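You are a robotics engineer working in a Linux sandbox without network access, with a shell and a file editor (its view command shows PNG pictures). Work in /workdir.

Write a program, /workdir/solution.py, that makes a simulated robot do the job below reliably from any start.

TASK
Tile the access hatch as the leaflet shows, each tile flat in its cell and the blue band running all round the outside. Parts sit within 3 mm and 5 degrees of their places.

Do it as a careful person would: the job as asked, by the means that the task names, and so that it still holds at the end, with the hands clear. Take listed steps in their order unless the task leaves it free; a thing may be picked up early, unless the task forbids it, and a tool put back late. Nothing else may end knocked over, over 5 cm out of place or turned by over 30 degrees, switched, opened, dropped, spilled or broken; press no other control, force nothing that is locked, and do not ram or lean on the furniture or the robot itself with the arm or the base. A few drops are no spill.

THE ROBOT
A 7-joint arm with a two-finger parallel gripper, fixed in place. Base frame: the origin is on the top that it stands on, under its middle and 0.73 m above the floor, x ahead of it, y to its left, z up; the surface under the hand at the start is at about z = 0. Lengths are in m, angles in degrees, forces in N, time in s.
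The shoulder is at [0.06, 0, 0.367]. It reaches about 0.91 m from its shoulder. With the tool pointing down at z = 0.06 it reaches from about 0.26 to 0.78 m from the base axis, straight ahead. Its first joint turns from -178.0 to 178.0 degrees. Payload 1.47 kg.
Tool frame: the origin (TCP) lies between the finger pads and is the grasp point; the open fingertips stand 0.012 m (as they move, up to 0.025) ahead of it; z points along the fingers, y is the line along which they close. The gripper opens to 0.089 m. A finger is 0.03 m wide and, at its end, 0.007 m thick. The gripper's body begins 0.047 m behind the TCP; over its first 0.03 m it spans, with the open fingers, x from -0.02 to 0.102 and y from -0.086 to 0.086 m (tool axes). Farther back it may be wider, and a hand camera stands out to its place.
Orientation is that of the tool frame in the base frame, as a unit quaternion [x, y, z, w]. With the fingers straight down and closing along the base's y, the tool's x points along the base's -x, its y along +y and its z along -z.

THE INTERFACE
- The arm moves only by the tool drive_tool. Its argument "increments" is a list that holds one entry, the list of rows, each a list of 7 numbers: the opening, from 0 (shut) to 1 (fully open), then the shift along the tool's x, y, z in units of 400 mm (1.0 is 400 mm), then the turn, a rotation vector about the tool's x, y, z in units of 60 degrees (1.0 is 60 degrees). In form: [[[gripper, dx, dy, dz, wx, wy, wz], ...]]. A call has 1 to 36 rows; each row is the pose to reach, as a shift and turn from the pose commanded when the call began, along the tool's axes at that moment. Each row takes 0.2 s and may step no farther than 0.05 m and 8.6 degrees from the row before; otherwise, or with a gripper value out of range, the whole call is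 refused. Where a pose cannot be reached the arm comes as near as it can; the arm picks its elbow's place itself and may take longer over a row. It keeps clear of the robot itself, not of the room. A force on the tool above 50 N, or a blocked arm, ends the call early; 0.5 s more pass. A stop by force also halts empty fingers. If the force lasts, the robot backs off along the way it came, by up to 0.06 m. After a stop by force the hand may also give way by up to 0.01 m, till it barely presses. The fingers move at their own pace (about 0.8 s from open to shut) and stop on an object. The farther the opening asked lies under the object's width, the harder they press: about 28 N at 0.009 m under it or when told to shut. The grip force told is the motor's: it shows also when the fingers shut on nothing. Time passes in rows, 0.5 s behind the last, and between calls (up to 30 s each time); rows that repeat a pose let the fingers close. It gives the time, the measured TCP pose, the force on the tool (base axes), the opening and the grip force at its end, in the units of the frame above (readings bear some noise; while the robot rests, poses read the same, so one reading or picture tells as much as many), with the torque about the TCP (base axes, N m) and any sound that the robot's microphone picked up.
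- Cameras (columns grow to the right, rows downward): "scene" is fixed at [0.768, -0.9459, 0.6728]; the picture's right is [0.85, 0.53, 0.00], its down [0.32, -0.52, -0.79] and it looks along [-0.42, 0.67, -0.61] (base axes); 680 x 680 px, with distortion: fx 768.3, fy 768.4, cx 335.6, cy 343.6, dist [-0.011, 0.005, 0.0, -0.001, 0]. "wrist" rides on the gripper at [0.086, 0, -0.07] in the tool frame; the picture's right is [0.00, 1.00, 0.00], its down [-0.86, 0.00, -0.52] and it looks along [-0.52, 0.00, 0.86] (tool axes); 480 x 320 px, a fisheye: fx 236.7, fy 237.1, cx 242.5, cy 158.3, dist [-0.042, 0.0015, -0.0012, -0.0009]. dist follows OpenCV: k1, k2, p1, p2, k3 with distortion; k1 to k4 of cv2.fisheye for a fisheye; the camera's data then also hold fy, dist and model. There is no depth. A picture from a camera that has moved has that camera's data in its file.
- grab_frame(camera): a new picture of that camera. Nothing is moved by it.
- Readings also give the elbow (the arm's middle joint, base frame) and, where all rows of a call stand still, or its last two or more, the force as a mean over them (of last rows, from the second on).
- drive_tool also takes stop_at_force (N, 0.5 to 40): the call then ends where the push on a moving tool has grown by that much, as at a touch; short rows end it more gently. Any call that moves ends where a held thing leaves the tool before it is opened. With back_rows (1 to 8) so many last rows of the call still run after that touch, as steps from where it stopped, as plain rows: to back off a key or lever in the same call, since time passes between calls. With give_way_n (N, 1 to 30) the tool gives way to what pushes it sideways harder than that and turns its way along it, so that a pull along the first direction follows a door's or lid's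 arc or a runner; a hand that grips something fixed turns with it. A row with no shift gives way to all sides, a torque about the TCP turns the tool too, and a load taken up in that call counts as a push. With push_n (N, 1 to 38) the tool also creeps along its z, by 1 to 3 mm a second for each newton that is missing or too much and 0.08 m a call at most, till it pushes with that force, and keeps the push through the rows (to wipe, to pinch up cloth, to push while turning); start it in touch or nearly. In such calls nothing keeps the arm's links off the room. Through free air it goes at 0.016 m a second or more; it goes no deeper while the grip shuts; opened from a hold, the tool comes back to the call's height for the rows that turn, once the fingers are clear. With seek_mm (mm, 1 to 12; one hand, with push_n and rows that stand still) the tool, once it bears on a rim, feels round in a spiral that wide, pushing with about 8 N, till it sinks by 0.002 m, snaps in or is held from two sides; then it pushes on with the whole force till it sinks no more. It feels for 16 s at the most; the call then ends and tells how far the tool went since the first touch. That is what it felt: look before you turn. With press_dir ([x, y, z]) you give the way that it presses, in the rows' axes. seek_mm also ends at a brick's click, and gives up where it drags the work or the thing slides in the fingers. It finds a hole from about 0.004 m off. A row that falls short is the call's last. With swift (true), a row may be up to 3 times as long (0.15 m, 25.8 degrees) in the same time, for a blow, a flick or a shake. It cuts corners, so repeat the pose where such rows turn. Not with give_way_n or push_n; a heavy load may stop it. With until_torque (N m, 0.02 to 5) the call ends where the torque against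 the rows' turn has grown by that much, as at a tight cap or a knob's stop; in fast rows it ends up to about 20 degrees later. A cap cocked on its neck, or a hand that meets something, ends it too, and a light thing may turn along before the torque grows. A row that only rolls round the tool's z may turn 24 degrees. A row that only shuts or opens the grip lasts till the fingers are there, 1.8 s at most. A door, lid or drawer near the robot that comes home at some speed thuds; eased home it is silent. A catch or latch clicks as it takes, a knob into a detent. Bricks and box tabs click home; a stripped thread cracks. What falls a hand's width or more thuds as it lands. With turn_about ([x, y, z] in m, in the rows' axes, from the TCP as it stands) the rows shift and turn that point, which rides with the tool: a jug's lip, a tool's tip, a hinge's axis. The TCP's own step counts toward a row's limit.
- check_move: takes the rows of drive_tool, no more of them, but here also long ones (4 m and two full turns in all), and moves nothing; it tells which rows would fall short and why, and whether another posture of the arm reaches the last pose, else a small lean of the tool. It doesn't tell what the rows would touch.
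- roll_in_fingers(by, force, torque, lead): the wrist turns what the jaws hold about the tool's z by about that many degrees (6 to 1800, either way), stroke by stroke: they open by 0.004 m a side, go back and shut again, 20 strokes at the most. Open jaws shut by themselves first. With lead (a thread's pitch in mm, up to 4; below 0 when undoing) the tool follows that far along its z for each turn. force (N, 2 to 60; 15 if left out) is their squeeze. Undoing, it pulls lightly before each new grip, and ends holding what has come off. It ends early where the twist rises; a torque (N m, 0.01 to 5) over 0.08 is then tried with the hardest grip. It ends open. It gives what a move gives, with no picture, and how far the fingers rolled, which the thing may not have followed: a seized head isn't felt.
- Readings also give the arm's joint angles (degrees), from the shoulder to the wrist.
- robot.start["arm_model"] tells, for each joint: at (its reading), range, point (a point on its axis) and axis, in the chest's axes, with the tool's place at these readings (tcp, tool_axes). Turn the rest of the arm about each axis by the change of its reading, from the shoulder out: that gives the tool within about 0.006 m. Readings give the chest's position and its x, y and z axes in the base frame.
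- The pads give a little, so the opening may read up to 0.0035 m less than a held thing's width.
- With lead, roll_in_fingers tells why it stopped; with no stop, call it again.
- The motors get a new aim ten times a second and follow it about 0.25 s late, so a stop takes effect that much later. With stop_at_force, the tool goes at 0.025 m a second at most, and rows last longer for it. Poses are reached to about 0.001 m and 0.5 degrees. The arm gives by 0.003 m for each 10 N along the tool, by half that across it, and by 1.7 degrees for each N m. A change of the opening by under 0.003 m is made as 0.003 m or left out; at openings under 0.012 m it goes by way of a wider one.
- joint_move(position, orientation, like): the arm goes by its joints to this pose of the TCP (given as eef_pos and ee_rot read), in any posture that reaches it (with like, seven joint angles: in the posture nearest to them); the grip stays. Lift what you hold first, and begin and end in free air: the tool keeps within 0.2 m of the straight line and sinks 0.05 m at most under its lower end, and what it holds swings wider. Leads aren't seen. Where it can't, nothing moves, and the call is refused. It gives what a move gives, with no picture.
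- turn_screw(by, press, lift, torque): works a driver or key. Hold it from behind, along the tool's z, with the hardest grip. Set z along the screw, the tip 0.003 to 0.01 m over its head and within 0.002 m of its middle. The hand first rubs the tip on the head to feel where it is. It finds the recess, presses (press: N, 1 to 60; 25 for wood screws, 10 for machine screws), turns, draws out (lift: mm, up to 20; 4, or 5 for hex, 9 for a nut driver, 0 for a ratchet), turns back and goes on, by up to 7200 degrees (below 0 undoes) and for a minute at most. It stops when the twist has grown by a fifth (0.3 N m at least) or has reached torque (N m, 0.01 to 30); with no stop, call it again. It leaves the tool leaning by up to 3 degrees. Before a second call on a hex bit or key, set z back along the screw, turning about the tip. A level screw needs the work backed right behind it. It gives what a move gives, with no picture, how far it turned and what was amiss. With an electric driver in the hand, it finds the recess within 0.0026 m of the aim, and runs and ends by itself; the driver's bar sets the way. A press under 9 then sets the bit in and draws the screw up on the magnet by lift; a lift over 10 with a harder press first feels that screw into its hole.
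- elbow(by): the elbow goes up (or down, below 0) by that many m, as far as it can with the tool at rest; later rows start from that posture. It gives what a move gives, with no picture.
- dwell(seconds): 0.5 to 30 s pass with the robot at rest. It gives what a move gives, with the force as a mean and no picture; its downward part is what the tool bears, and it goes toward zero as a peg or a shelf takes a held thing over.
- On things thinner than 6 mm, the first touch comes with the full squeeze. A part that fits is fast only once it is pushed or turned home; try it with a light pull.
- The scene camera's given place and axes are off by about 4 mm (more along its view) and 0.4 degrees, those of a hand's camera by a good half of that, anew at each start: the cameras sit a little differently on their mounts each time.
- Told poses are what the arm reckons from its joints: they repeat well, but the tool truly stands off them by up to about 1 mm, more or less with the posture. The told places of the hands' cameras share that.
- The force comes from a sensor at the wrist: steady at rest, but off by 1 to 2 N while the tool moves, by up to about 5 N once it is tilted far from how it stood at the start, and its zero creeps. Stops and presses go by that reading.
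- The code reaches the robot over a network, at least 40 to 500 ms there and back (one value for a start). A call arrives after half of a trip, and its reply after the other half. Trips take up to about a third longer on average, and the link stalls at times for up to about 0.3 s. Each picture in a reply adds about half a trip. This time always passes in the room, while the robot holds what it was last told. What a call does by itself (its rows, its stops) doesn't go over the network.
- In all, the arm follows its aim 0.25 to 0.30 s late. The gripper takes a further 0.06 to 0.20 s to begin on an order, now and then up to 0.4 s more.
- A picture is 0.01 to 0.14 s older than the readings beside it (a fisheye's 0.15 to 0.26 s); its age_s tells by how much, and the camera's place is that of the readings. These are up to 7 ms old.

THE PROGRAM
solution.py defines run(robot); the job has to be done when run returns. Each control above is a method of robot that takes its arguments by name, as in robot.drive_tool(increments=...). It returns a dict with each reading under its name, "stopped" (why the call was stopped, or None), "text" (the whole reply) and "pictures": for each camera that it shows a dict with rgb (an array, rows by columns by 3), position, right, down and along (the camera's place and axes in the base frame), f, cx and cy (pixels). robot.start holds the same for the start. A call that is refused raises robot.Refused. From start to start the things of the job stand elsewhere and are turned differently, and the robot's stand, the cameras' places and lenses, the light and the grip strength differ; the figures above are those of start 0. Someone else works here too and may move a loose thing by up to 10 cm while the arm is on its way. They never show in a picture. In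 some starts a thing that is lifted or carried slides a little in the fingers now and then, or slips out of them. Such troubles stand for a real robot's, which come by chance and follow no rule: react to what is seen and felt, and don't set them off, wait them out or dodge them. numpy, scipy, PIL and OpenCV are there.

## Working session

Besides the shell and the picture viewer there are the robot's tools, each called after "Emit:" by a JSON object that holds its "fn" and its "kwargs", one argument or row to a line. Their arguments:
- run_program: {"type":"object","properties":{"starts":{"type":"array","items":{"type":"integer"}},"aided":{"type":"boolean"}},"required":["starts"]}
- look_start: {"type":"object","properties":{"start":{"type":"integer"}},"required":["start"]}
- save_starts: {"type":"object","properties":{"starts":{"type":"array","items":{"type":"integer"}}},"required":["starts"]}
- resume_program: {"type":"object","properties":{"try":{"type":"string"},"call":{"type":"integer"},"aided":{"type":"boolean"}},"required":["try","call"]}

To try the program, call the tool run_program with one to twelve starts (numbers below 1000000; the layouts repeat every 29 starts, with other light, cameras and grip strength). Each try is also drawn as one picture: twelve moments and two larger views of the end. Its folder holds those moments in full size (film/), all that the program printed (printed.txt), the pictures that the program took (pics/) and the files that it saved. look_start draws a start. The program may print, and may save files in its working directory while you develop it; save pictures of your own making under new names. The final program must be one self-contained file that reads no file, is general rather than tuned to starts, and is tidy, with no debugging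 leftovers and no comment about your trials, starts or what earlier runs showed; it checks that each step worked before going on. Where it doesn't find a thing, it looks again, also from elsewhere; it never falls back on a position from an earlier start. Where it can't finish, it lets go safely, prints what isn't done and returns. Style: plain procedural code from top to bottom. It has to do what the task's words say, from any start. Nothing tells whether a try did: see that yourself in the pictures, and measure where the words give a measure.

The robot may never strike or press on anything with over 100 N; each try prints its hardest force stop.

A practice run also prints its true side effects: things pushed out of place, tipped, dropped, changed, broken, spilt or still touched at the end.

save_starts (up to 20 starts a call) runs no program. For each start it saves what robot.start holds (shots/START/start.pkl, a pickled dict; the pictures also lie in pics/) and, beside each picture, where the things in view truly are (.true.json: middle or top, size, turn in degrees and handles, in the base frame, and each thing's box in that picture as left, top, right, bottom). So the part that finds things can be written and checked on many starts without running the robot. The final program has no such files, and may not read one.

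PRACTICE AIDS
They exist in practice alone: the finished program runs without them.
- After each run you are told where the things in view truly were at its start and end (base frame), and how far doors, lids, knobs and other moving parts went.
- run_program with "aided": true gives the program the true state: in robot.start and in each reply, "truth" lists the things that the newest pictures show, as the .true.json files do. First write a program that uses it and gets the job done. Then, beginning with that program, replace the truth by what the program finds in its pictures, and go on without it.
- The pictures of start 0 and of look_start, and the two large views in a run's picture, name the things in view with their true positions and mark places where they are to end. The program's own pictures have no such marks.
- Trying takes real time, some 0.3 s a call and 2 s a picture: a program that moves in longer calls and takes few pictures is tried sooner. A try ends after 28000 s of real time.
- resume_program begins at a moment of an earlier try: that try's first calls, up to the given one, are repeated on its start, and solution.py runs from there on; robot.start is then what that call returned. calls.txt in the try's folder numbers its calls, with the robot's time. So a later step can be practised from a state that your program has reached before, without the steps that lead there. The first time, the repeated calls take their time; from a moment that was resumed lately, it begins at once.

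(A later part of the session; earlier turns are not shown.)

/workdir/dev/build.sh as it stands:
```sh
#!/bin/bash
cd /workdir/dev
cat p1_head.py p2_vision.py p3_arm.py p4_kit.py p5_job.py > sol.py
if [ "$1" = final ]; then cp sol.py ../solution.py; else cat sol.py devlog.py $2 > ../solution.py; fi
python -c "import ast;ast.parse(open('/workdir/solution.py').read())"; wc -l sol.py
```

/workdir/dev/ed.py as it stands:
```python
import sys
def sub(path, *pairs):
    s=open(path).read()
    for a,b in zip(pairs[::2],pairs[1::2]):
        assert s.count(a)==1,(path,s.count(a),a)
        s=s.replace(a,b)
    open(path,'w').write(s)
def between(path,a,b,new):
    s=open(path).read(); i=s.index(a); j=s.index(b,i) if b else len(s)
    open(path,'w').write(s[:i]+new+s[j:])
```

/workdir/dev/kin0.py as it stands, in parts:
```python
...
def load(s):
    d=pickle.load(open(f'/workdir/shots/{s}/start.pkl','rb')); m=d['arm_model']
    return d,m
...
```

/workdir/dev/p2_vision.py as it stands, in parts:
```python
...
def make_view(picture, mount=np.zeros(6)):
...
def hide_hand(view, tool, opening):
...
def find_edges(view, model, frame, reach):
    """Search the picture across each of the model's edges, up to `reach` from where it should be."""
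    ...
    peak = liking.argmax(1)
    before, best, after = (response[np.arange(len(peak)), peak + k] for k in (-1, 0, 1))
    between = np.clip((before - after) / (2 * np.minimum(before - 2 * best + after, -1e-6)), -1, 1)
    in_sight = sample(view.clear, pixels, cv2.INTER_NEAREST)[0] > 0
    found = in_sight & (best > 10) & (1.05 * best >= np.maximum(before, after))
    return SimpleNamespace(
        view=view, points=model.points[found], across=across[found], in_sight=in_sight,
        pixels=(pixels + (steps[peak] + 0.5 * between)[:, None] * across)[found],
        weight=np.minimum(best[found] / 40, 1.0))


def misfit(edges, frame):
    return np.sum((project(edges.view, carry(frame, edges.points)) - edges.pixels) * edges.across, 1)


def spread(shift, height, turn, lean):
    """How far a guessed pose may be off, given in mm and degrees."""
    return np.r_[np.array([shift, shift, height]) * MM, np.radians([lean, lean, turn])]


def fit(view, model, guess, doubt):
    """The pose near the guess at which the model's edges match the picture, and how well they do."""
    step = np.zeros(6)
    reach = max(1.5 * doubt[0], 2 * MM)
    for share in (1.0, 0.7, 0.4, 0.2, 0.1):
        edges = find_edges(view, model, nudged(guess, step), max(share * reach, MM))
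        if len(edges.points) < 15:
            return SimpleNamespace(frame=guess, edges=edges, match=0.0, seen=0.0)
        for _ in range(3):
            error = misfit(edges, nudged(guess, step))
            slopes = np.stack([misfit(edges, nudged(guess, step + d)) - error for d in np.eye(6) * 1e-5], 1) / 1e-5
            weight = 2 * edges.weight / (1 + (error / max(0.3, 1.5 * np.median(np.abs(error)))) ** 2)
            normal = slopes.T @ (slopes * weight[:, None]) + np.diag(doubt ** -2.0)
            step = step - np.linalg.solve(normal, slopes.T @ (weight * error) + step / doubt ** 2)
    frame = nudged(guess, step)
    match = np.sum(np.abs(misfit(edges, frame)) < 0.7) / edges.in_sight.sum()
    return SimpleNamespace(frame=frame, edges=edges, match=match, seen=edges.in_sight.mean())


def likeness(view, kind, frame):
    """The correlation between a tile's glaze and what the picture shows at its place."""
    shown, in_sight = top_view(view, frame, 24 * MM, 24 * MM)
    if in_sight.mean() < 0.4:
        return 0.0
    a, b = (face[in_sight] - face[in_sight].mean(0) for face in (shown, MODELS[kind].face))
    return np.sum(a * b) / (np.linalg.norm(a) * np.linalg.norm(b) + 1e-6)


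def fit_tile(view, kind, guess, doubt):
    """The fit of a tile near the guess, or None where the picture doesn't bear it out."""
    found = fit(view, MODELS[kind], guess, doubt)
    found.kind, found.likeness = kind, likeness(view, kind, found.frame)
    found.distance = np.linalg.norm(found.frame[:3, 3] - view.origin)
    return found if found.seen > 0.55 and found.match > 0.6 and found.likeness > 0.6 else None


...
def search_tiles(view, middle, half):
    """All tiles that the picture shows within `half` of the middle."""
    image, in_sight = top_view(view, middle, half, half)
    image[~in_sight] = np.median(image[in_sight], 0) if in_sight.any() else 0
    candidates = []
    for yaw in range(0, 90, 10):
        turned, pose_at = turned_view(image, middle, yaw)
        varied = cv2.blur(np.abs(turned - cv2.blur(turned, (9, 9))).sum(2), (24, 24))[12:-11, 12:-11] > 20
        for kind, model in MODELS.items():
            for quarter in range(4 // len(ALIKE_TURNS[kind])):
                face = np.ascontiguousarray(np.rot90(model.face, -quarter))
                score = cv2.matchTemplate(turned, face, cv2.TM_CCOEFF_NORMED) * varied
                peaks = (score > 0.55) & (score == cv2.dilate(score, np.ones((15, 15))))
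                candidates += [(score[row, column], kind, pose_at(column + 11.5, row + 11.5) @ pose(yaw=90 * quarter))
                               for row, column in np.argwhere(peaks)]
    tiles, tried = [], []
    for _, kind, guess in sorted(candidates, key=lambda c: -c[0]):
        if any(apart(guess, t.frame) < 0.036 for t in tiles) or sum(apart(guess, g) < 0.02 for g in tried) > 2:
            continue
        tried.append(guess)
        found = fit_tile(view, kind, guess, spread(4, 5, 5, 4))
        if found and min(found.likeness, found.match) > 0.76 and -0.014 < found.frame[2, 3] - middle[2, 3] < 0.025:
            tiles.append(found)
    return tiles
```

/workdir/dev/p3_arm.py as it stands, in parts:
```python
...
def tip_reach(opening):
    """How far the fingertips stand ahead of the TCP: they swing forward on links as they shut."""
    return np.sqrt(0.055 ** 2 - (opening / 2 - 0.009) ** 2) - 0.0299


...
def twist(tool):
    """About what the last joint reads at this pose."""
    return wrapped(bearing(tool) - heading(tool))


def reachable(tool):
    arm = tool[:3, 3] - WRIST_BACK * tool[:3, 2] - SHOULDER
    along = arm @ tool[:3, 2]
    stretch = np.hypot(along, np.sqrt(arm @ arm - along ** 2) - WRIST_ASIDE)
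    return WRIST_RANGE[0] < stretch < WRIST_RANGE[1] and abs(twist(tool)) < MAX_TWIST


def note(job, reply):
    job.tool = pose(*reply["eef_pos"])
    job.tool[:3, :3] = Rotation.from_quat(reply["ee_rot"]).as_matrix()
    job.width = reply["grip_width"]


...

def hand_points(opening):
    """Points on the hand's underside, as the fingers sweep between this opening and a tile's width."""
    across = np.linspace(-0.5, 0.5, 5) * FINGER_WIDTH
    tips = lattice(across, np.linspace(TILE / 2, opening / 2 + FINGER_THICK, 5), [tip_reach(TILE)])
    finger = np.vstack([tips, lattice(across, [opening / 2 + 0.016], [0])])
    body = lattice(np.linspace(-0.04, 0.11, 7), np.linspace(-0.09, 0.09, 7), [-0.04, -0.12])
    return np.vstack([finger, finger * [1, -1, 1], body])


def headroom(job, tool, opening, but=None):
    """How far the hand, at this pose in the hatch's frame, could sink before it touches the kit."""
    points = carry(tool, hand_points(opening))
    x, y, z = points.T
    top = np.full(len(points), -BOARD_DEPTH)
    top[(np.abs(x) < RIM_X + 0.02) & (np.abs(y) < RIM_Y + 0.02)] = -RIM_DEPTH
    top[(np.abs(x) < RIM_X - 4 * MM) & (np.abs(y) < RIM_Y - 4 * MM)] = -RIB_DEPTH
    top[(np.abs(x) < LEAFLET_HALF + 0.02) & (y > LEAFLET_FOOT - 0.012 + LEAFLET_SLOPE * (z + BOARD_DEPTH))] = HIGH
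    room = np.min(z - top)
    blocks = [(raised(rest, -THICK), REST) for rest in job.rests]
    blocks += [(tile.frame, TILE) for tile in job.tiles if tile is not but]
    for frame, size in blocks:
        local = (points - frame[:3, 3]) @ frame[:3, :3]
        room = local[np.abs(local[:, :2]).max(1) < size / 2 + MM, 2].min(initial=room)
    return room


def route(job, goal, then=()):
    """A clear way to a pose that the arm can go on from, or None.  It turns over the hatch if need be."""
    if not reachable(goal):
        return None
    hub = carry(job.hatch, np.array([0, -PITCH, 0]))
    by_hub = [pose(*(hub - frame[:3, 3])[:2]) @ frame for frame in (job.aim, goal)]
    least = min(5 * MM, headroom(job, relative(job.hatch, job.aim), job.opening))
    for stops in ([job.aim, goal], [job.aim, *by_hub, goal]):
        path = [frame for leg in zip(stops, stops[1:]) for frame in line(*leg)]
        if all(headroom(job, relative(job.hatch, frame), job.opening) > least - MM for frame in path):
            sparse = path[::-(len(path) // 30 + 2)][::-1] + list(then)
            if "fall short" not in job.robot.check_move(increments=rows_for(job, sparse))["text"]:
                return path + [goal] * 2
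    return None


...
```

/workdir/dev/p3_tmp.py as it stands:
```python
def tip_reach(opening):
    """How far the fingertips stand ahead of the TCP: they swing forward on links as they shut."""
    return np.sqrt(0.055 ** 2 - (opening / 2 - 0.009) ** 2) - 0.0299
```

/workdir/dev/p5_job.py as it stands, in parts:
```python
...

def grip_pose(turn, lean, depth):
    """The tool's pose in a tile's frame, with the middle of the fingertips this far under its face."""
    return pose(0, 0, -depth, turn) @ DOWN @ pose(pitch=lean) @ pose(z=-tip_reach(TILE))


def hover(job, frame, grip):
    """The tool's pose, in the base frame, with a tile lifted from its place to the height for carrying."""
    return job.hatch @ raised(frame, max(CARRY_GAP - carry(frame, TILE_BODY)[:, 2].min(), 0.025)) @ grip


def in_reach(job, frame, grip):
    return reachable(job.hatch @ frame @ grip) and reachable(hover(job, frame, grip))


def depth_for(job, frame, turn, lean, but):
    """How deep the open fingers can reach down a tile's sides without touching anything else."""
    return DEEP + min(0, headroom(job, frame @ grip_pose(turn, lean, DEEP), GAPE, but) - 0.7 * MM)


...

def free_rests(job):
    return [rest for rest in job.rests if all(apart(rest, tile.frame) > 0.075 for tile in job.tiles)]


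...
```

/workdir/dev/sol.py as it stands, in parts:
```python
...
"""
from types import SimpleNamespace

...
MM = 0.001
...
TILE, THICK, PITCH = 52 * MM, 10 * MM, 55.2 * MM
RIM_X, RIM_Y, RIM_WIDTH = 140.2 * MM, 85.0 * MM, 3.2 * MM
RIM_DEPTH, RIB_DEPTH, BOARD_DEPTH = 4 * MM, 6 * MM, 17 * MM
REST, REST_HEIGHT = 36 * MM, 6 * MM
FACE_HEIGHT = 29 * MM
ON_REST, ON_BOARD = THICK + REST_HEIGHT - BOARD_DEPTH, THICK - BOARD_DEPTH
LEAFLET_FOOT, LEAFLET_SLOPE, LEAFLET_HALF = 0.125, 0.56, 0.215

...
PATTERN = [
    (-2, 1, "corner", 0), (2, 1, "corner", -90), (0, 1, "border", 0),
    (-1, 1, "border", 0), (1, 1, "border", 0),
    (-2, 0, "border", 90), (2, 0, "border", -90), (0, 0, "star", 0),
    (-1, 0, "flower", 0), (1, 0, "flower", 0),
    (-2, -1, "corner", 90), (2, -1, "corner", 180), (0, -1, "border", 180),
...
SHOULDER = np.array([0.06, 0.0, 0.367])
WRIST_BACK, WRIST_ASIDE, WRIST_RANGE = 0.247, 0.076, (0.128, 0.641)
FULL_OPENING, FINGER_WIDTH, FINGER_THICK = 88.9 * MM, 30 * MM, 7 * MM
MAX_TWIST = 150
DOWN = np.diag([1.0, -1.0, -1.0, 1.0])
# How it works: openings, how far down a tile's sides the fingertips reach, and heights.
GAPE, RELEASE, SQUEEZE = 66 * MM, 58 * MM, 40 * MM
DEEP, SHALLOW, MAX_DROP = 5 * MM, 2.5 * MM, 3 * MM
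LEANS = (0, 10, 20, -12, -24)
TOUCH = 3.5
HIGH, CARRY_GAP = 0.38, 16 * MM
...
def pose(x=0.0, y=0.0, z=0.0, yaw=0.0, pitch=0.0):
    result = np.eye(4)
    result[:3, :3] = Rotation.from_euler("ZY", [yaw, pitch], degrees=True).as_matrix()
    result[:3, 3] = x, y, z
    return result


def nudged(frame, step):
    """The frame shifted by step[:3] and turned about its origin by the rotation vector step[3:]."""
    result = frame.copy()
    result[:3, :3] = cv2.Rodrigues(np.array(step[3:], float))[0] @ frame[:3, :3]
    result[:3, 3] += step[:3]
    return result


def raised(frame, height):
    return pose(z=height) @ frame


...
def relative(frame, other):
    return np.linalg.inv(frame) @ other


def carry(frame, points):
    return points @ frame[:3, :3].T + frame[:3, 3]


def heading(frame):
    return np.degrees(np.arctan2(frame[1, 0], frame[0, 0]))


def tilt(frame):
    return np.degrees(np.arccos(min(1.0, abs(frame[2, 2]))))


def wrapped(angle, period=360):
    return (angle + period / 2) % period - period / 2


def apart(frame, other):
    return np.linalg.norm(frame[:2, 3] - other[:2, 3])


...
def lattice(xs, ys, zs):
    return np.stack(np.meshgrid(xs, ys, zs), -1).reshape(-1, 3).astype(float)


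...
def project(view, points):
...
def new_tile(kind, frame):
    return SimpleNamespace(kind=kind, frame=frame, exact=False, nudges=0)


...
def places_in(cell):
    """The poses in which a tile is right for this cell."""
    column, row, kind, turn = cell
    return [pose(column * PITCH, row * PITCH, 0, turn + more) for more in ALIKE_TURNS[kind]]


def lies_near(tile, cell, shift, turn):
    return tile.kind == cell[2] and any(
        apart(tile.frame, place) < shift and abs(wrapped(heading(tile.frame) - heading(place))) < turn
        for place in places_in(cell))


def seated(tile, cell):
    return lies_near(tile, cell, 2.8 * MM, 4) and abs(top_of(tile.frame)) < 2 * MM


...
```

```bash
cd /workdir/dev; mkdir -p old1; cp p?_*.py old1/; rm -f p3_tmp.py; cat > /tmp/e.py <<'E'
import sys; sys.path.insert(0,'/workdir/dev')
from ed import *
sub('p1_head.py',
'''RIM_DEPTH, RIB_DEPTH, BOARD_DEPTH = 4 * MM, 6 * MM, 17 * MM
REST, REST_HEIGHT = 36 * MM, 6 * MM
FACE_HEIGHT = 29 * MM
ON_REST, ON_BOARD = THICK + REST_HEIGHT - BOARD_DEPTH, THICK - BOARD_DEPTH
''','''RIM_DEPTH, RIB_DEPTH, REST_DEPTH, BOARD_DEPTH, FACE_HEIGHT = 4 * MM, 6 * MM, 11 * MM, 17 * MM, 29 * MM
BOARD_X, BOARD_Y, LUG, REST = 0.36, 0.245, 12 * MM, 36 * MM
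ON_REST, ON_BOARD = THICK - REST_DEPTH, THICK - BOARD_DEPTH
''',
'WRIST_BACK, WRIST_ASIDE, WRIST_RANGE = 0.247, 0.076, (0.128, 0.641)','WRIST_BACK, WRIST_ASIDE = 0.247, 0.076\nSTRETCH_LIMITS, STRETCH_EASY = (0.135, 0.641), (0.165, 0.612)',
'GAPE, RELEASE, SQUEEZE = 66 * MM','GAPE, RELEASE, SQUEEZE = 62 * MM',
'LEANS = (0, 10, 20, -12, -24)','LEANS, SLIDES = (0, 10, -10, 20, -20, 30, 38), (0, 10 * MM, -10 * MM, 18 * MM, -18 * MM)')
sub('p2_vision.py',
'''        weight=np.minimum(best[found] / 40, 1.0))''',
'''        weight=np.minimum(best[found] / 40, 1.0), rise=(np.sign(model.change.sum(1)) * (model.width == 0))[found])''',
'''    """How far a guessed pose may be off, given in mm and degrees."""
    return np.r_[np.array([shift, shift, height]) * MM, np.radians([lean, lean, turn])]''',
'''    """How far a guessed pose may be off, given in mm and degrees, and how many pixels bright parts may swell."""
    return np.r_[np.array([shift, shift, height]) * MM, np.radians([lean, lean, turn]), 0.3]''')
between('p2_vision.py','def fit(view','def likeness','''def fit(view, model, guess, doubt):
    """The pose near the guess at which the model's edges match the picture, and how well they do."""
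    def errors(values):
        return misfit(edges, nudged(guess, values[:6])) + values[6] * edges.rise

    step = np.zeros(7)
    reach = max(1.5 * doubt[0], 2 * MM)
    for share in (1.0, 0.7, 0.4, 0.2, 0.1):
        edges = find_edges(view, model, nudged(guess, step[:6]), max(share * reach, MM))
        if len(edges.points) < 15:
            return SimpleNamespace(frame=guess, edges=edges, match=0.0, seen=0.0)
        for _ in range(3):
            error = errors(step)
            slopes = np.stack([errors(step + d) - error for d in np.eye(7) * 1e-5], 1) / 1e-5
            weight = 2 * edges.weight / (1 + (error / max(0.3, 1.5 * np.median(np.abs(error)))) ** 2)
            normal = slopes.T @ (slopes * weight[:, None]) + np.diag(doubt ** -2.0)
            step = step - np.linalg.solve(normal, slopes.T @ (weight * error) + step / doubt ** 2)
    match = np.sum(np.abs(errors(step)) < 0.7) / edges.in_sight.sum()
    return SimpleNamespace(frame=nudged(guess, step[:6]), edges=edges, match=match, seen=edges.in_sight.mean())


''')
sub('p2_vision.py',
'''        found = fit_tile(view, kind, guess, spread(4, 5, 5, 4))
        if found and min(found.likeness, found.match) > 0.76 and -0.014 < found.frame[2, 3] - middle[2, 3] < 0.025:''',
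'''        found = fit_tile(view, kind, guess, spread(4, 6, 5, 5))
        found = found and fit_tile(view, kind, found.frame, np.r_[8 * MM, 8 * MM, 8 * MM, spread(2, 8, 3, 5)[3:]])
        if found and min(found.likeness, found.match) > 0.76 and abs(found.frame[2, 3] - middle[2, 3]) < 0.025:''')
E
python /tmp/e.py; ./build.sh; cd ..; cat > /tmp/c.py <<'E'
import sys,pickle,glob,json,numpy as np,cv2,time
sys.path.insert(0,'/workdir/dev')
from sol import *
np.set_printoptions(precision=2,suppress=True,linewidth=200)
def P(f): return '(%.0f %.0f %.1f|%.0f t%.0f)' % (*f[:3, 3] * 1e3, heading(f), tilt(f))
for n in sys.argv[2:]:
    d=pickle.load(open(f'runs/010_start2/v{int(n):04d}.pkl','rb'))
    v=make_view(d['pic'],d['mount']); hide_hand(v,d['tool'],d['width'])
    t0=time.time()
    ts=search_tiles(v,raised(d['hatch'],float(sys.argv[1])),0.46)
    print(n,len(ts),'%.1fs'%(time.time()-t0),' '.join(t.kind[0]+P(relative(d['hatch'],t.frame)) for t in sorted(ts,key=lambda t:relative(d['hatch'],t.frame)[0,3])))
E
python /tmp/c.py 0 308 311 314 317 625 628 631 89;  python /tmp/c.py 0.018 308 311 89 92; python /tmp/c.py -0.012 308 311 89 92
```

```text
1096 sol.py
308 13 2.8s c(-215 65 -1.7|-90 t0) c(-111 55 -0.4|-0 t1) b(-110 0 0.6|90 t1) b(-56 55 -0.2|0 t1) f(-56 -1 -2.3|1 t1) b(-1 56 0.2|-0 t2) s(-0 -0 -0.8|-0 t0) b(55 56 0.4|-0 t1) c(111 56 0.2|-90 t0) b(182 43 -3.8|-147 t9) b(296 65 1.7|178 t1) b(297 -19 1.1|-179 t1) c(299 -105 -0.9|92 t0)
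311 12 3.0s c(-214 64 -0.4|-90 t1) b(-110 -1 0.6|90 t1) b(-56 56 -0.9|-0 t1) f(-55 -1 1.2|1 t1) b(-0 56 -0.7|0 t2) s(0 0 -0.4|-0 t1) b(55 56 -0.6|0 t2) f(121 -3 5.0|-2 t2) b(179 40 0.8|-147 t7) b(295 -22 3.0|-177 t2) c(299 -104 -0.7|92 t1) b(299 65 -0.5|-180 t2)
314 11 2.9s b(-112 -1 -2.5|90 t1) c(-110 55 -0.5|0 t0) b(-54 56 1.2|0 t1) f(-54 1 0.6|2 t2) s(-0 -0 -1.3|0 t0) b(0 56 0.5|-0 t1) b(55 56 -0.1|0 t1) c(111 55 -0.7|-90 t1) f(118 -7 7.9|-3 t3) b(182 43 -3.0|-147 t9) b(299 65 -0.0|178 t1)
317 11 3.0s c(-215 65 -1.9|-90 t1) c(-111 55 0.5|-0 t0) b(-111 0 0.8|90 t2) b(-57 55 1.2|-0 t1) b(-1 56 1.1|-0 t0) s(-1 0 1.0|-0 t1) b(53 56 2.0|-0 t1) c(109 55 1.3|-90 t0) f(127 -9 2.6|-3 t1) b(178 43 -0.5|-148 t8) c(298 -104 -0.0|93 t1)
625 13 3.0s c(-215 65 -1.9|-90 t0) c(-111 55 -0.7|0 t0) b(-110 -0 -0.8|90 t1) b(-56 55 -0.1|0 t1) f(-55 0 0.2|1 t2) b(-0 56 0.2|0 t2) s(0 -0 -0.7|-0 t1) b(55 56 0.5|-0 t1) b(94 -33 8.8|-108 t12) c(111 56 -0.1|-90 t0) b(182 43 -2.5|-147 t9) b(296 65 2.4|178 t1) c(298 -104 0.4|91 t1)
628 12 2.9s c(-214 64 -0.6|-90 t0) b(-110 -1 1.2|90 t1) b(-56 56 -1.2|0 t1) f(-56 0 -0.4|1 t1) b(-0 57 -1.6|0 t0) s(0 -0 0.1|-0 t1) b(55 57 -1.7|0 t1) b(94 -32 8.3|-109 t12) b(180 41 -1.0|-147 t8) f(213 -102 0.1|1 t1) c(299 -105 -0.6|92 t0) b(301 66 -1.7|179 t1)
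631 13 2.8s b(-112 -1 -2.0|90 t1) c(-111 55 -0.7|-0 t1) f(-54 0 0.6|1 t0) b(-54 55 1.3|0 t1) s(-0 -0 -1.0|0 t0) b(1 56 1.4|-0 t1) b(56 56 1.0|0 t1) b(94 -33 8.0|-109 t13) c(111 55 0.1|-90 t0) b(112 0 -0.6|-91 t2) b(182 43 -2.4|-147 t10) f(214 -102 -1.3|0 t1) b(299 65 0.7|178 t1)
89 15 2.6s b(-301 65 -3.0|-87 t1) b(-301 -105 -2.8|-92 t1) b(-296 -19 -2.2|88 t1) c(-214 65 -1.7|-90 t0) f(-213 -104 -0.6|-0 t0) c(-111 56 -1.5|0 t1) b(-0 56 -0.6|0 t1) b(0 -160 -2.1|179 t1) s(85 -158 -0.1|-2 t1) c(112 56 -0.7|-90 t0) b(214 66 0.3|-178 t1) f(214 -19 -0.0|-2 t1) b(297 66 1.8|178 t1) b(297 -18 1.3|-179 t1) c(299 -104 -0.2|91 t0)
308 13 2.9s c(-214 65 -0.6|-90 t0) c(-111 55 -0.2|-0 t1) b(-110 1 1.4|90 t1) b(-56 55 0.0|0 t2) f(-55 1 2.2|0 t4) b(-1 56 0.2|-0 t2) s(-0 0 -0.2|-0 t1) b(55 56 0.7|-0 t1) c(110 56 0.4|-90 t0) b(181 43 -1.9|-147 t9) b(289 -16 8.2|-179 t2) b(289 66 8.0|178 t2) c(291 -100 5.9|92 t1)
311 12 3.0s c(-210 59 4.4|-90 t1) b(-109 -2 2.3|90 t1) b(-55 51 4.6|-0 t1) f(-53 -8 11.9|2 t6) b(-0 52 3.2|0 t1) s(0 -1 1.7|-0 t1) b(54 52 3.7|0 t1) f(117 -8 12.9|-4 t3) b(176 36 4.9|-146 t6) b(287 -26 9.6|-177 t2) b(288 56 9.3|-180 t2) c(294 -106 3.5|92 t1)
89 14 2.5s b(-293 65 3.3|-87 t1) b(-288 -97 7.8|-92 t1) b(-284 -15 7.7|89 t1) c(-214 65 -0.8|-90 t0) f(-204 -95 11.0|1 t3) c(-110 56 -1.2|0 t1) b(-0 56 -0.5|0 t1) b(0 -155 3.1|179 t1) c(111 56 -0.4|-90 t0) f(203 -14 13.0|-5 t6) b(212 66 2.2|-178 t1) b(290 -15 7.9|-179 t2) b(290 66 7.8|178 t2) c(291 -98 6.8|91 t1)
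92 13 2.3s b(-293 -107 4.3|-91 t1) b(-286 54 10.0|-87 t2) b(-283 -26 9.5|89 t1) c(-210 59 4.6|-90 t1) f(-202 -109 13.3|-2 t7) b(-0 53 3.1|0 t0) b(-0 -160 -0.6|179 t3) s(84 -160 -0.3|-3 t1) f(204 -28 11.3|0 t5) b(207 57 8.0|-177 t2) b(285 54 11.3|179 t2) b(287 -26 9.6|-177 t2) c(293 -106 4.4|92 t1)
308 13 2.6s c(-216 65 -2.2|-90 t0) c(-111 55 -0.6|-0 t1) b(-110 0 0.1|90 t1) f(-56 -1 -3.8|1 t2) b(-56 55 -0.4|0 t1) b(-1 56 0.1|-0 t2) s(-0 -0 -1.2|-0 t0) b(55 56 0.2|-0 t1) c(111 56 -0.0|-90 t0) b(183 43 -4.7|-147 t9) b(302 65 -2.5|178 t0) b(302 -21 -3.4|-179 t1) c(306 -109 -6.3|92 t1)
311 12 2.8s c(-216 66 -3.0|-90 t1) b(-110 0 -0.4|90 t1) f(-57 5 -6.4|0 t4) b(-57 58 -3.2|-0 t1) b(-0 58 -2.5|0 t2) s(0 1 -1.6|-0 t1) b(56 58 -2.6|0 t2) f(124 2 -1.4|-2 t4) b(181 42 -1.6|-147 t8) c(301 -104 -2.4|92 t1) b(302 -18 -3.1|-177 t1) b(307 72 -7.0|180 t2)
89 15 2.5s b(-306 -109 -7.8|-92 t1) b(-304 65 -5.8|-87 t2) b(-301 -21 -6.6|88 t2) f(-219 -109 -7.4|-0 t0) c(-215 65 -2.3|-90 t0) c(-111 56 -1.8|0 t1) b(-0 56 -0.6|0 t1) b(0 -162 -4.6|179 t2) s(87 -166 -8.4|-2 t1) c(112 56 -0.9|-90 t0) b(215 65 -0.9|-178 t1) f(221 -22 -7.8|-1 t3) b(302 65 -2.5|178 t0) b(303 -20 -3.1|-179 t1) c(306 -108 -6.2|91 t1)
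92 13 2.4s b(-308 71 -8.5|-86 t1) b(-304 -104 -4.7|-91 t1) b(-303 -15 -7.5|89 t1) f(-221 -103 -7.9|1 t3) c(-217 67 -3.3|-90 t1) b(-1 59 -3.5|0 t2) b(-0 -160 -1.1|179 t1) s(85 -160 -1.2|-2 t1) b(216 67 -2.7|-177 t2) f(220 -16 -7.2|-3 t1) c(300 -104 -1.4|92 t0) b(302 -18 -3.0|-178 t1) b(307 71 -6.9|179 t1)
```

```bash
cd /workdir/dev; cat > /tmp/e.py <<'E'
import sys; sys.path.insert(0,'/workdir/dev')
from ed import *
sub('p2_vision.py','''        found = found and fit_tile(view, kind, found.frame, np.r_[8 * MM, 8 * MM, 8 * MM, spread(2, 8, 3, 5)[3:]])
''','')
between('p3_arm.py','def reachable','def note','''def stretch(tool):
    """How far the elbow has to hold the wrist from the shoulder."""
    arm = tool[:3, 3] - WRIST_BACK * tool[:3, 2] - SHOULDER
    along = arm @ tool[:3, 2]
    return np.hypot(along, np.sqrt(arm @ arm - along ** 2) - WRIST_ASIDE)


def reachable(tool):
    return STRETCH_LIMITS[0] < stretch(tool) < STRETCH_LIMITS[1] and abs(twist(tool)) < MAX_TWIST


def strain(tool):
    """A cost for a pose: the arm is surest upright, with its joints far from their ends."""
    beyond = abs(stretch(tool) - np.clip(stretch(tool), *STRETCH_EASY))
    return tilt(tool) / 8 + (twist(tool) / 120) ** 2 + beyond / (5 * MM)


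''')
between('p3_arm.py','def hand_points','def route','''def hand_points(opening):
    """Points on the hand's underside, as the fingers sweep between this opening and a tile's width."""
    across = np.linspace(-0.5, 0.5, 9) * FINGER_WIDTH
    tips = lattice(across, np.linspace(TILE / 2, opening / 2 + FINGER_THICK, 5), [tip_reach(TILE)])
    finger = np.vstack([tips, lattice(across[::2], [opening / 2 + 0.016], [0])])
    body = lattice(np.linspace(-0.04, 0.11, 7), np.linspace(-0.09, 0.09, 7), [-0.04, -0.12])
    return np.vstack([finger, finger * [1, -1, 1], body])


def headroom(job, tool, opening, but=None):
    """How far the hand, at this pose in the hatch's frame, could sink before it touches the kit."""
    points = carry(tool, hand_points(opening))
    x, y, z = points.T
    outside = np.maximum(np.abs(x) - RIM_X, np.abs(y) - RIM_Y)
    depth = np.select([outside < -4 * MM, outside < 3 * MM, outside < LUG + MM, (np.abs(x) < BOARD_X) & (y > -BOARD_Y)],
                      [RIB_DEPTH, RIM_DEPTH, REST_DEPTH, BOARD_DEPTH], FACE_HEIGHT)
    if np.any((np.abs(x) < LEAFLET_HALF + 0.02) & (y > LEAFLET_FOOT - 0.012 + LEAFLET_SLOPE * (z + BOARD_DEPTH))):
        return -HIGH
    blocks = [(raised(rest, -THICK), REST) for rest in job.rests]
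    blocks += [(tile.frame, TILE) for tile in job.tiles if tile is not but]
    room = np.min(z + depth)
    for frame, size in blocks:
        if apart(frame, tool) < 0.19:
            local = (points - frame[:3, 3]) @ frame[:3, :3]
            room = local[np.abs(local[:, :2]).max(1) < size / 2 + MM, 2].min(initial=room)
    return room


''')
between('p5_job.py','def grip_pose','def hover','''def grip_pose(turn, lean=0, slide=0.0):
    """The tool's pose in a tile's frame, with the middle of the fingertips level with its face."""
    return pose(yaw=turn) @ pose(slide) @ DOWN @ pose(pitch=lean) @ pose(z=-tip_reach(TILE))


''')
between('p5_job.py','def depth_for','def free_rests','''def depth_for(job, frame, grip, but):
    """How deep the open fingers can reach down a tile's sides without touching anything else."""
    return DEEP + min(0, headroom(job, frame @ raised(grip, -DEEP), GAPE, but) - 0.7 * MM)


def grips_on(job, frame, but=None, slides=(0,)):
    """The grips that the arm can take on a tile in this pose, as (cost, grip, depth)."""
    for turn, lean, slide in product((0, 90, 180, 270), LEANS, slides):
        grip = grip_pose(turn, lean, slide)
        if in_reach(job, frame, grip) and (depth := depth_for(job, frame, grip, but)) >= SHALLOW:
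            cost = abs(lean) / 10 + abs(slide) / (6 * MM) + (DEEP - depth) / MM
            yield cost + strain(job.hatch @ frame @ grip), grip, depth


def direct_grips(job, frame, cell, but=None):
    """Those of the grips with which the tile can go straight into the cell."""
    for (cost, grip, depth), place in product(grips_on(job, frame, but), places_in(cell)):
        if tilt(grip) < 15 and in_reach(job, place, grip):
            room = headroom(job, place @ grip, RELEASE, but)
            deepest = min(depth, room + MAX_DROP)
            if deepest >= SHALLOW:
                loss = max(deepest - room, 0) + depth - deepest
                yield cost + strain(job.hatch @ place @ grip) + loss / MM, grip, deepest


''')
sub('p1_head.py','from types import SimpleNamespace','from itertools import product\nfrom types import SimpleNamespace')
E
python /tmp/e.py; ./build.sh; cd ..; cat > dev/mc.py <<'E'
import sys,numpy as np,time
sys.path.insert(0,'/workdir/dev')
import sol
from sol import *
from scipy.optimize import linprog
LAY={'A':pose(.46,-.219,.029,-45),'B':pose(.46,-.29,.029,-45),'C':pose(.495,-.184,.029,-45),'D':pose(.38,.37,.029,0)}
SPOTS=[(u,v) for u in (-.3,-.215,.215,.3) for v in (-.105,-.02,.065)]+[(u,-.16) for u in (0,.085,-.085)]
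def height(p,tiles):
    x,y=p.T; z=np.full(len(p),-.017)
    for u,v in SPOTS: z[(abs(x-u)<.018)&(abs(y-v)<.018)]=-.011
    z[(abs(abs(x)-.121)<.015)&(abs(y)<.097)]=-.011; z[(abs(x)<.152)&(abs(y)<.015)]=-.011
    z[(abs(x)<.1418)&(abs(y)<.0866)]=-.004
    ins=(abs(x)<.1386)&(abs(y)<.0834); z[ins]=-.01
    z[ins&((abs(wrapped(x,PITCH))>.0268)|(abs(wrapped(y,PITCH))>.0268))]=-.006
    for t in tiles:
        l=(np.c_[p,0*x]-t.frame[:3,3])@t.frame[:3,:3]; z[abs(l[:,:2]).max(1)<.026]=t.frame[2,3]
    return z
G=lattice(np.linspace(-.026,.026,37),np.linspace(-.026,.026,37),[0])
def settle(x,y,yaw,tiles):
    f=pose(x,y,0,yaw); p=carry(f,G)[:,:2]; z=height(p,tiles)*1e3
    r=linprog([1,0,0],A_ub=-np.c_[np.ones(len(G)),G[:,:2]*1e3],b_ub=-z,bounds=[(None,None)]*3)
    h,a,b=r.x; n=np.array([-a,-b,1]); n/=np.linalg.norm(n)
    ax=np.cross([0,0,1],n); ang=np.arcsin(np.linalg.norm(ax))
    return pose(x,y,h/1e3,yaw)@nudged(np.eye(4),np.r_[0,0,0,ax/(np.linalg.norm(ax)+1e-12)*ang])@pose(z=THICK)
def P(f): return '(%.0f %.0f %.1f|%.0f t%.0f)' % (*f[:3, 3] * 1e3, heading(f), tilt(f))
def scene(rng,name):
    k=rng.integers(0,15)
    tiles=[new_tile(c[2],places_in(c)[0]) for c in PATTERN[:k]]
    idx=rng.permutation(15)
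    tiles+=[new_tile(c[2],pose(*SPOTS[i],ON_REST,90*rng.integers(4))) for c,i in zip(PATTERN[k+1:],idx)]
    src=np.array(SPOTS[idx[-1]]); dst=places_in(PATTERN[k])[0][:2,3]; s=rng.uniform()
    xy=src+(dst-src)*s+rng.normal(0,.004,2)
    yaw=s*90*rng.integers(-2,3)+rng.normal(0,4)
    t=new_tile(PATTERN[k][2],settle(*xy,yaw,tiles))
    return SimpleNamespace(hatch=LAY[name],tiles=tiles+[t],rests=[pose(*s,ON_REST) for s in SPOTS]),t,k
if __name__=='__main__':
    for name in LAY:
        job=SimpleNamespace(hatch=LAY[name],tiles=[new_tile('border',pose(*s,ON_REST)) for s in SPOTS],rests=[pose(*s,ON_REST) for s in SPOTS])
        out=[]
        for t in job.tiles:
            g=sorted(grips_on(job,t.frame,t),key=lambda g:g[0])
            out.append('%d:%.0f/%.3f'%(len(g),tilt(g[0][1]),stretch(job.hatch@t.frame@g[0][1])) if g else 'NONE')
        print(name,out)
    rng=np.random.default_rng(1); bad=0;N=int(sys.argv[1]); t0=time.time(); bad0=0
    for i in range(N):
        name='ABCD'[i%4]; job,t,k=scene(rng,name)
        g=list(grips_on(job,t.frame,t,SLIDES))
        bad0+=not any(grips_on(job,t.frame,t))
        if not g and not any(seated(t,c) for c in PATTERN): bad+=1; print(name,k,P(t.frame),'near' if lies_near(t,PATTERN[k],9*MM,10) else '')
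    print(bad,'of',N,'without slides',bad0,time.time()-t0)
E
python dev/mc.py 600
```

```text
1106 sol.py
A ['4:20/0.170', '12:20/0.192', '15:0/0.175', '17:0/0.163', '18:0/0.185', '13:0/0.229', '20:0/0.581', '19:0/0.590', '8:0/0.609', '4:10/0.623', '4:20/0.594', '1:20/0.612', '21:0/0.369', '21:0/0.453', '21:0/0.287']
B ['8:10/0.172', '10:10/0.178', '15:0/0.174', '21:0/0.210', '21:0/0.215', '12:0/0.242', '13:10/0.588', '14:10/0.590', '6:10/0.638', '3:30/0.605', '3:30/0.607', 'NONE', '21:0/0.425', '21:0/0.508', '21:0/0.342']
C ['5:20/0.180', '16:10/0.182', '14:0/0.214', '17:0/0.173', '28:0/0.209', '13:0/0.263', '20:0/0.585', '17:0/0.599', '7:10/0.610', '4:20/0.589', '4:20/0.603', '1:20/0.627', '21:0/0.369', '21:0/0.452', '21:0/0.286']
D ['19:0/0.202', '21:0/0.283', '13:0/0.366', '21:0/0.220', '21:0/0.298', '7:10/0.338', '21:0/0.526', '22:0/0.568', '7:0/0.617', '15:0/0.602', '13:10/0.602', '5:20/0.620', '28:0/0.315', '21:0/0.387', '28:0/0.249']
C 4 (272 71 -2.4|11 t9) 
B 13 (-55 -56 4.0|-87 t4) 
2 of 600 without slides 11 42.89357781410217
```

```bash
cd /workdir; python - <<'E'
import json,glob
for s in (0,1,2,3):
    for f in glob.glob(f'shots/{s}/**/*.true.json',recursive=True):
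        d=json.load(open(f))
        for t in (d if isinstance(d,list) else d.get('things',d)):
            if not t['name'].endswith(' tile'): print(s,f.split('/')[-1],t)
E
cat > /tmp/a.py <<'E'
import sys,pickle,glob,json,numpy as np,cv2
sys.path.insert(0,'/workdir/dev')
from sol import *
LAY={0:pose(.46,-.219,.029,-45),1:pose(.46,-.29,.029,-45),2:pose(.495,-.184,.029,-45),3:pose(.38,.37,.029,0)}
ims=[]
for s in range(4):
    st=pickle.load(open(f'shots/{s}/start.pkl','rb'))
    v=make_view(st['pictures']['scene']); im=np.array(v.rgb).copy()
    def L(z): return LEAFLET_FOOT+LEAFLET_SLOPE*(z+BOARD_DEPTH)
    P=np.array([[-LEAFLET_HALF,L(-.029),-.029],[LEAFLET_HALF,L(-.029),-.029],[LEAFLET_HALF,L(.22),.22],[-LEAFLET_HALF,L(.22),.22]])
    cv2.polylines(im,[np.round(project(v,carry(LAY[s],P))).astype(np.int32)],True,(255,0,0),1)
    P=np.array([[-BOARD_X,-BOARD_Y,-.017],[BOARD_X,-BOARD_Y,-.017],[BOARD_X,.115,-.017],[-BOARD_X,.115,-.017]])
    cv2.polylines(im,[np.round(project(v,carry(LAY[s],P))).astype(np.int32)],True,(255,0,0),1)
    ims.append(im)
cv2.imwrite('/tmp/a.png',np.vstack([np.hstack(ims[i:i+2]) for i in (0,2)])[:,:,::-1])
E
python /tmp/a.py
```

```text
0 000_wrist.true.json {'name': 'tile hatch job board', 'centre': [0.414, -0.265, 0.009], 'size': [0.72, 0.36, 0.018], 'yaw': -45.0, 'tilt': 0, 'foot_top_z': [0.0, 0.018], 'box': [80, -80, 433, 243]}
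0 000_scene.true.json {'name': 'tile hatch job board', 'centre': [0.414, -0.265, 0.009], 'size': [0.72, 0.36, 0.018], 'yaw': -45.0, 'tilt': 0, 'foot_top_z': [0.0, 0.018], 'box': [220, 247, 657, 683]}
1 000_wrist.true.json {'name': 'tile hatch job board', 'centre': [0.414, -0.336, 0.009], 'size': [0.72, 0.36, 0.018], 'yaw': -45.0, 'tilt': 0, 'foot_top_z': [0.0, 0.018], 'box': [121, 37, 392, 275]}
1 000_scene.true.json {'name': 'tile hatch job board', 'centre': [0.414, -0.336, 0.009], 'size': [0.72, 0.36, 0.018], 'yaw': -45.0, 'tilt': 0, 'foot_top_z': [0.0, 0.018], 'box': [153, 255, 669, 681]}
2 000_wrist.true.json {'name': 'leaflet', 'centre': [0.648, -0.031, 0.133], 'size': [0.42, 0.193, 0.265], 'yaw': -45.0, 'tilt': 0, 'foot_top_z': [0.0, 0.265], 'box': [104, 73, 276, 312]}
2 000_scene.true.json {'name': 'leaflet', 'centre': [0.648, -0.031, 0.133], 'size': [0.42, 0.193, 0.265], 'yaw': -45.0, 'tilt': 0, 'foot_top_z': [0.0, 0.265], 'box': [331, 146, 639, 423]}
3 000_wrist.true.json {'name': 'hatch panel', 'centre': [0.38, 0.37, 0.019], 'size': [0.288, 0.176, 0.013], 'yaw': 0.0, 'tilt': 0, 'foot_top_z': [0.012, 0.025], 'box': [208, 113, 309, 230]}
3 000_scene.true.json {'name': 'hatch panel', 'centre': [0.38, 0.37, 0.019], 'size': [0.288, 0.176, 0.013], 'yaw': 0.0, 'tilt': 0, 'foot_top_z': [0.012, 0.025], 'box': [333, 273, 538, 462]}
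```

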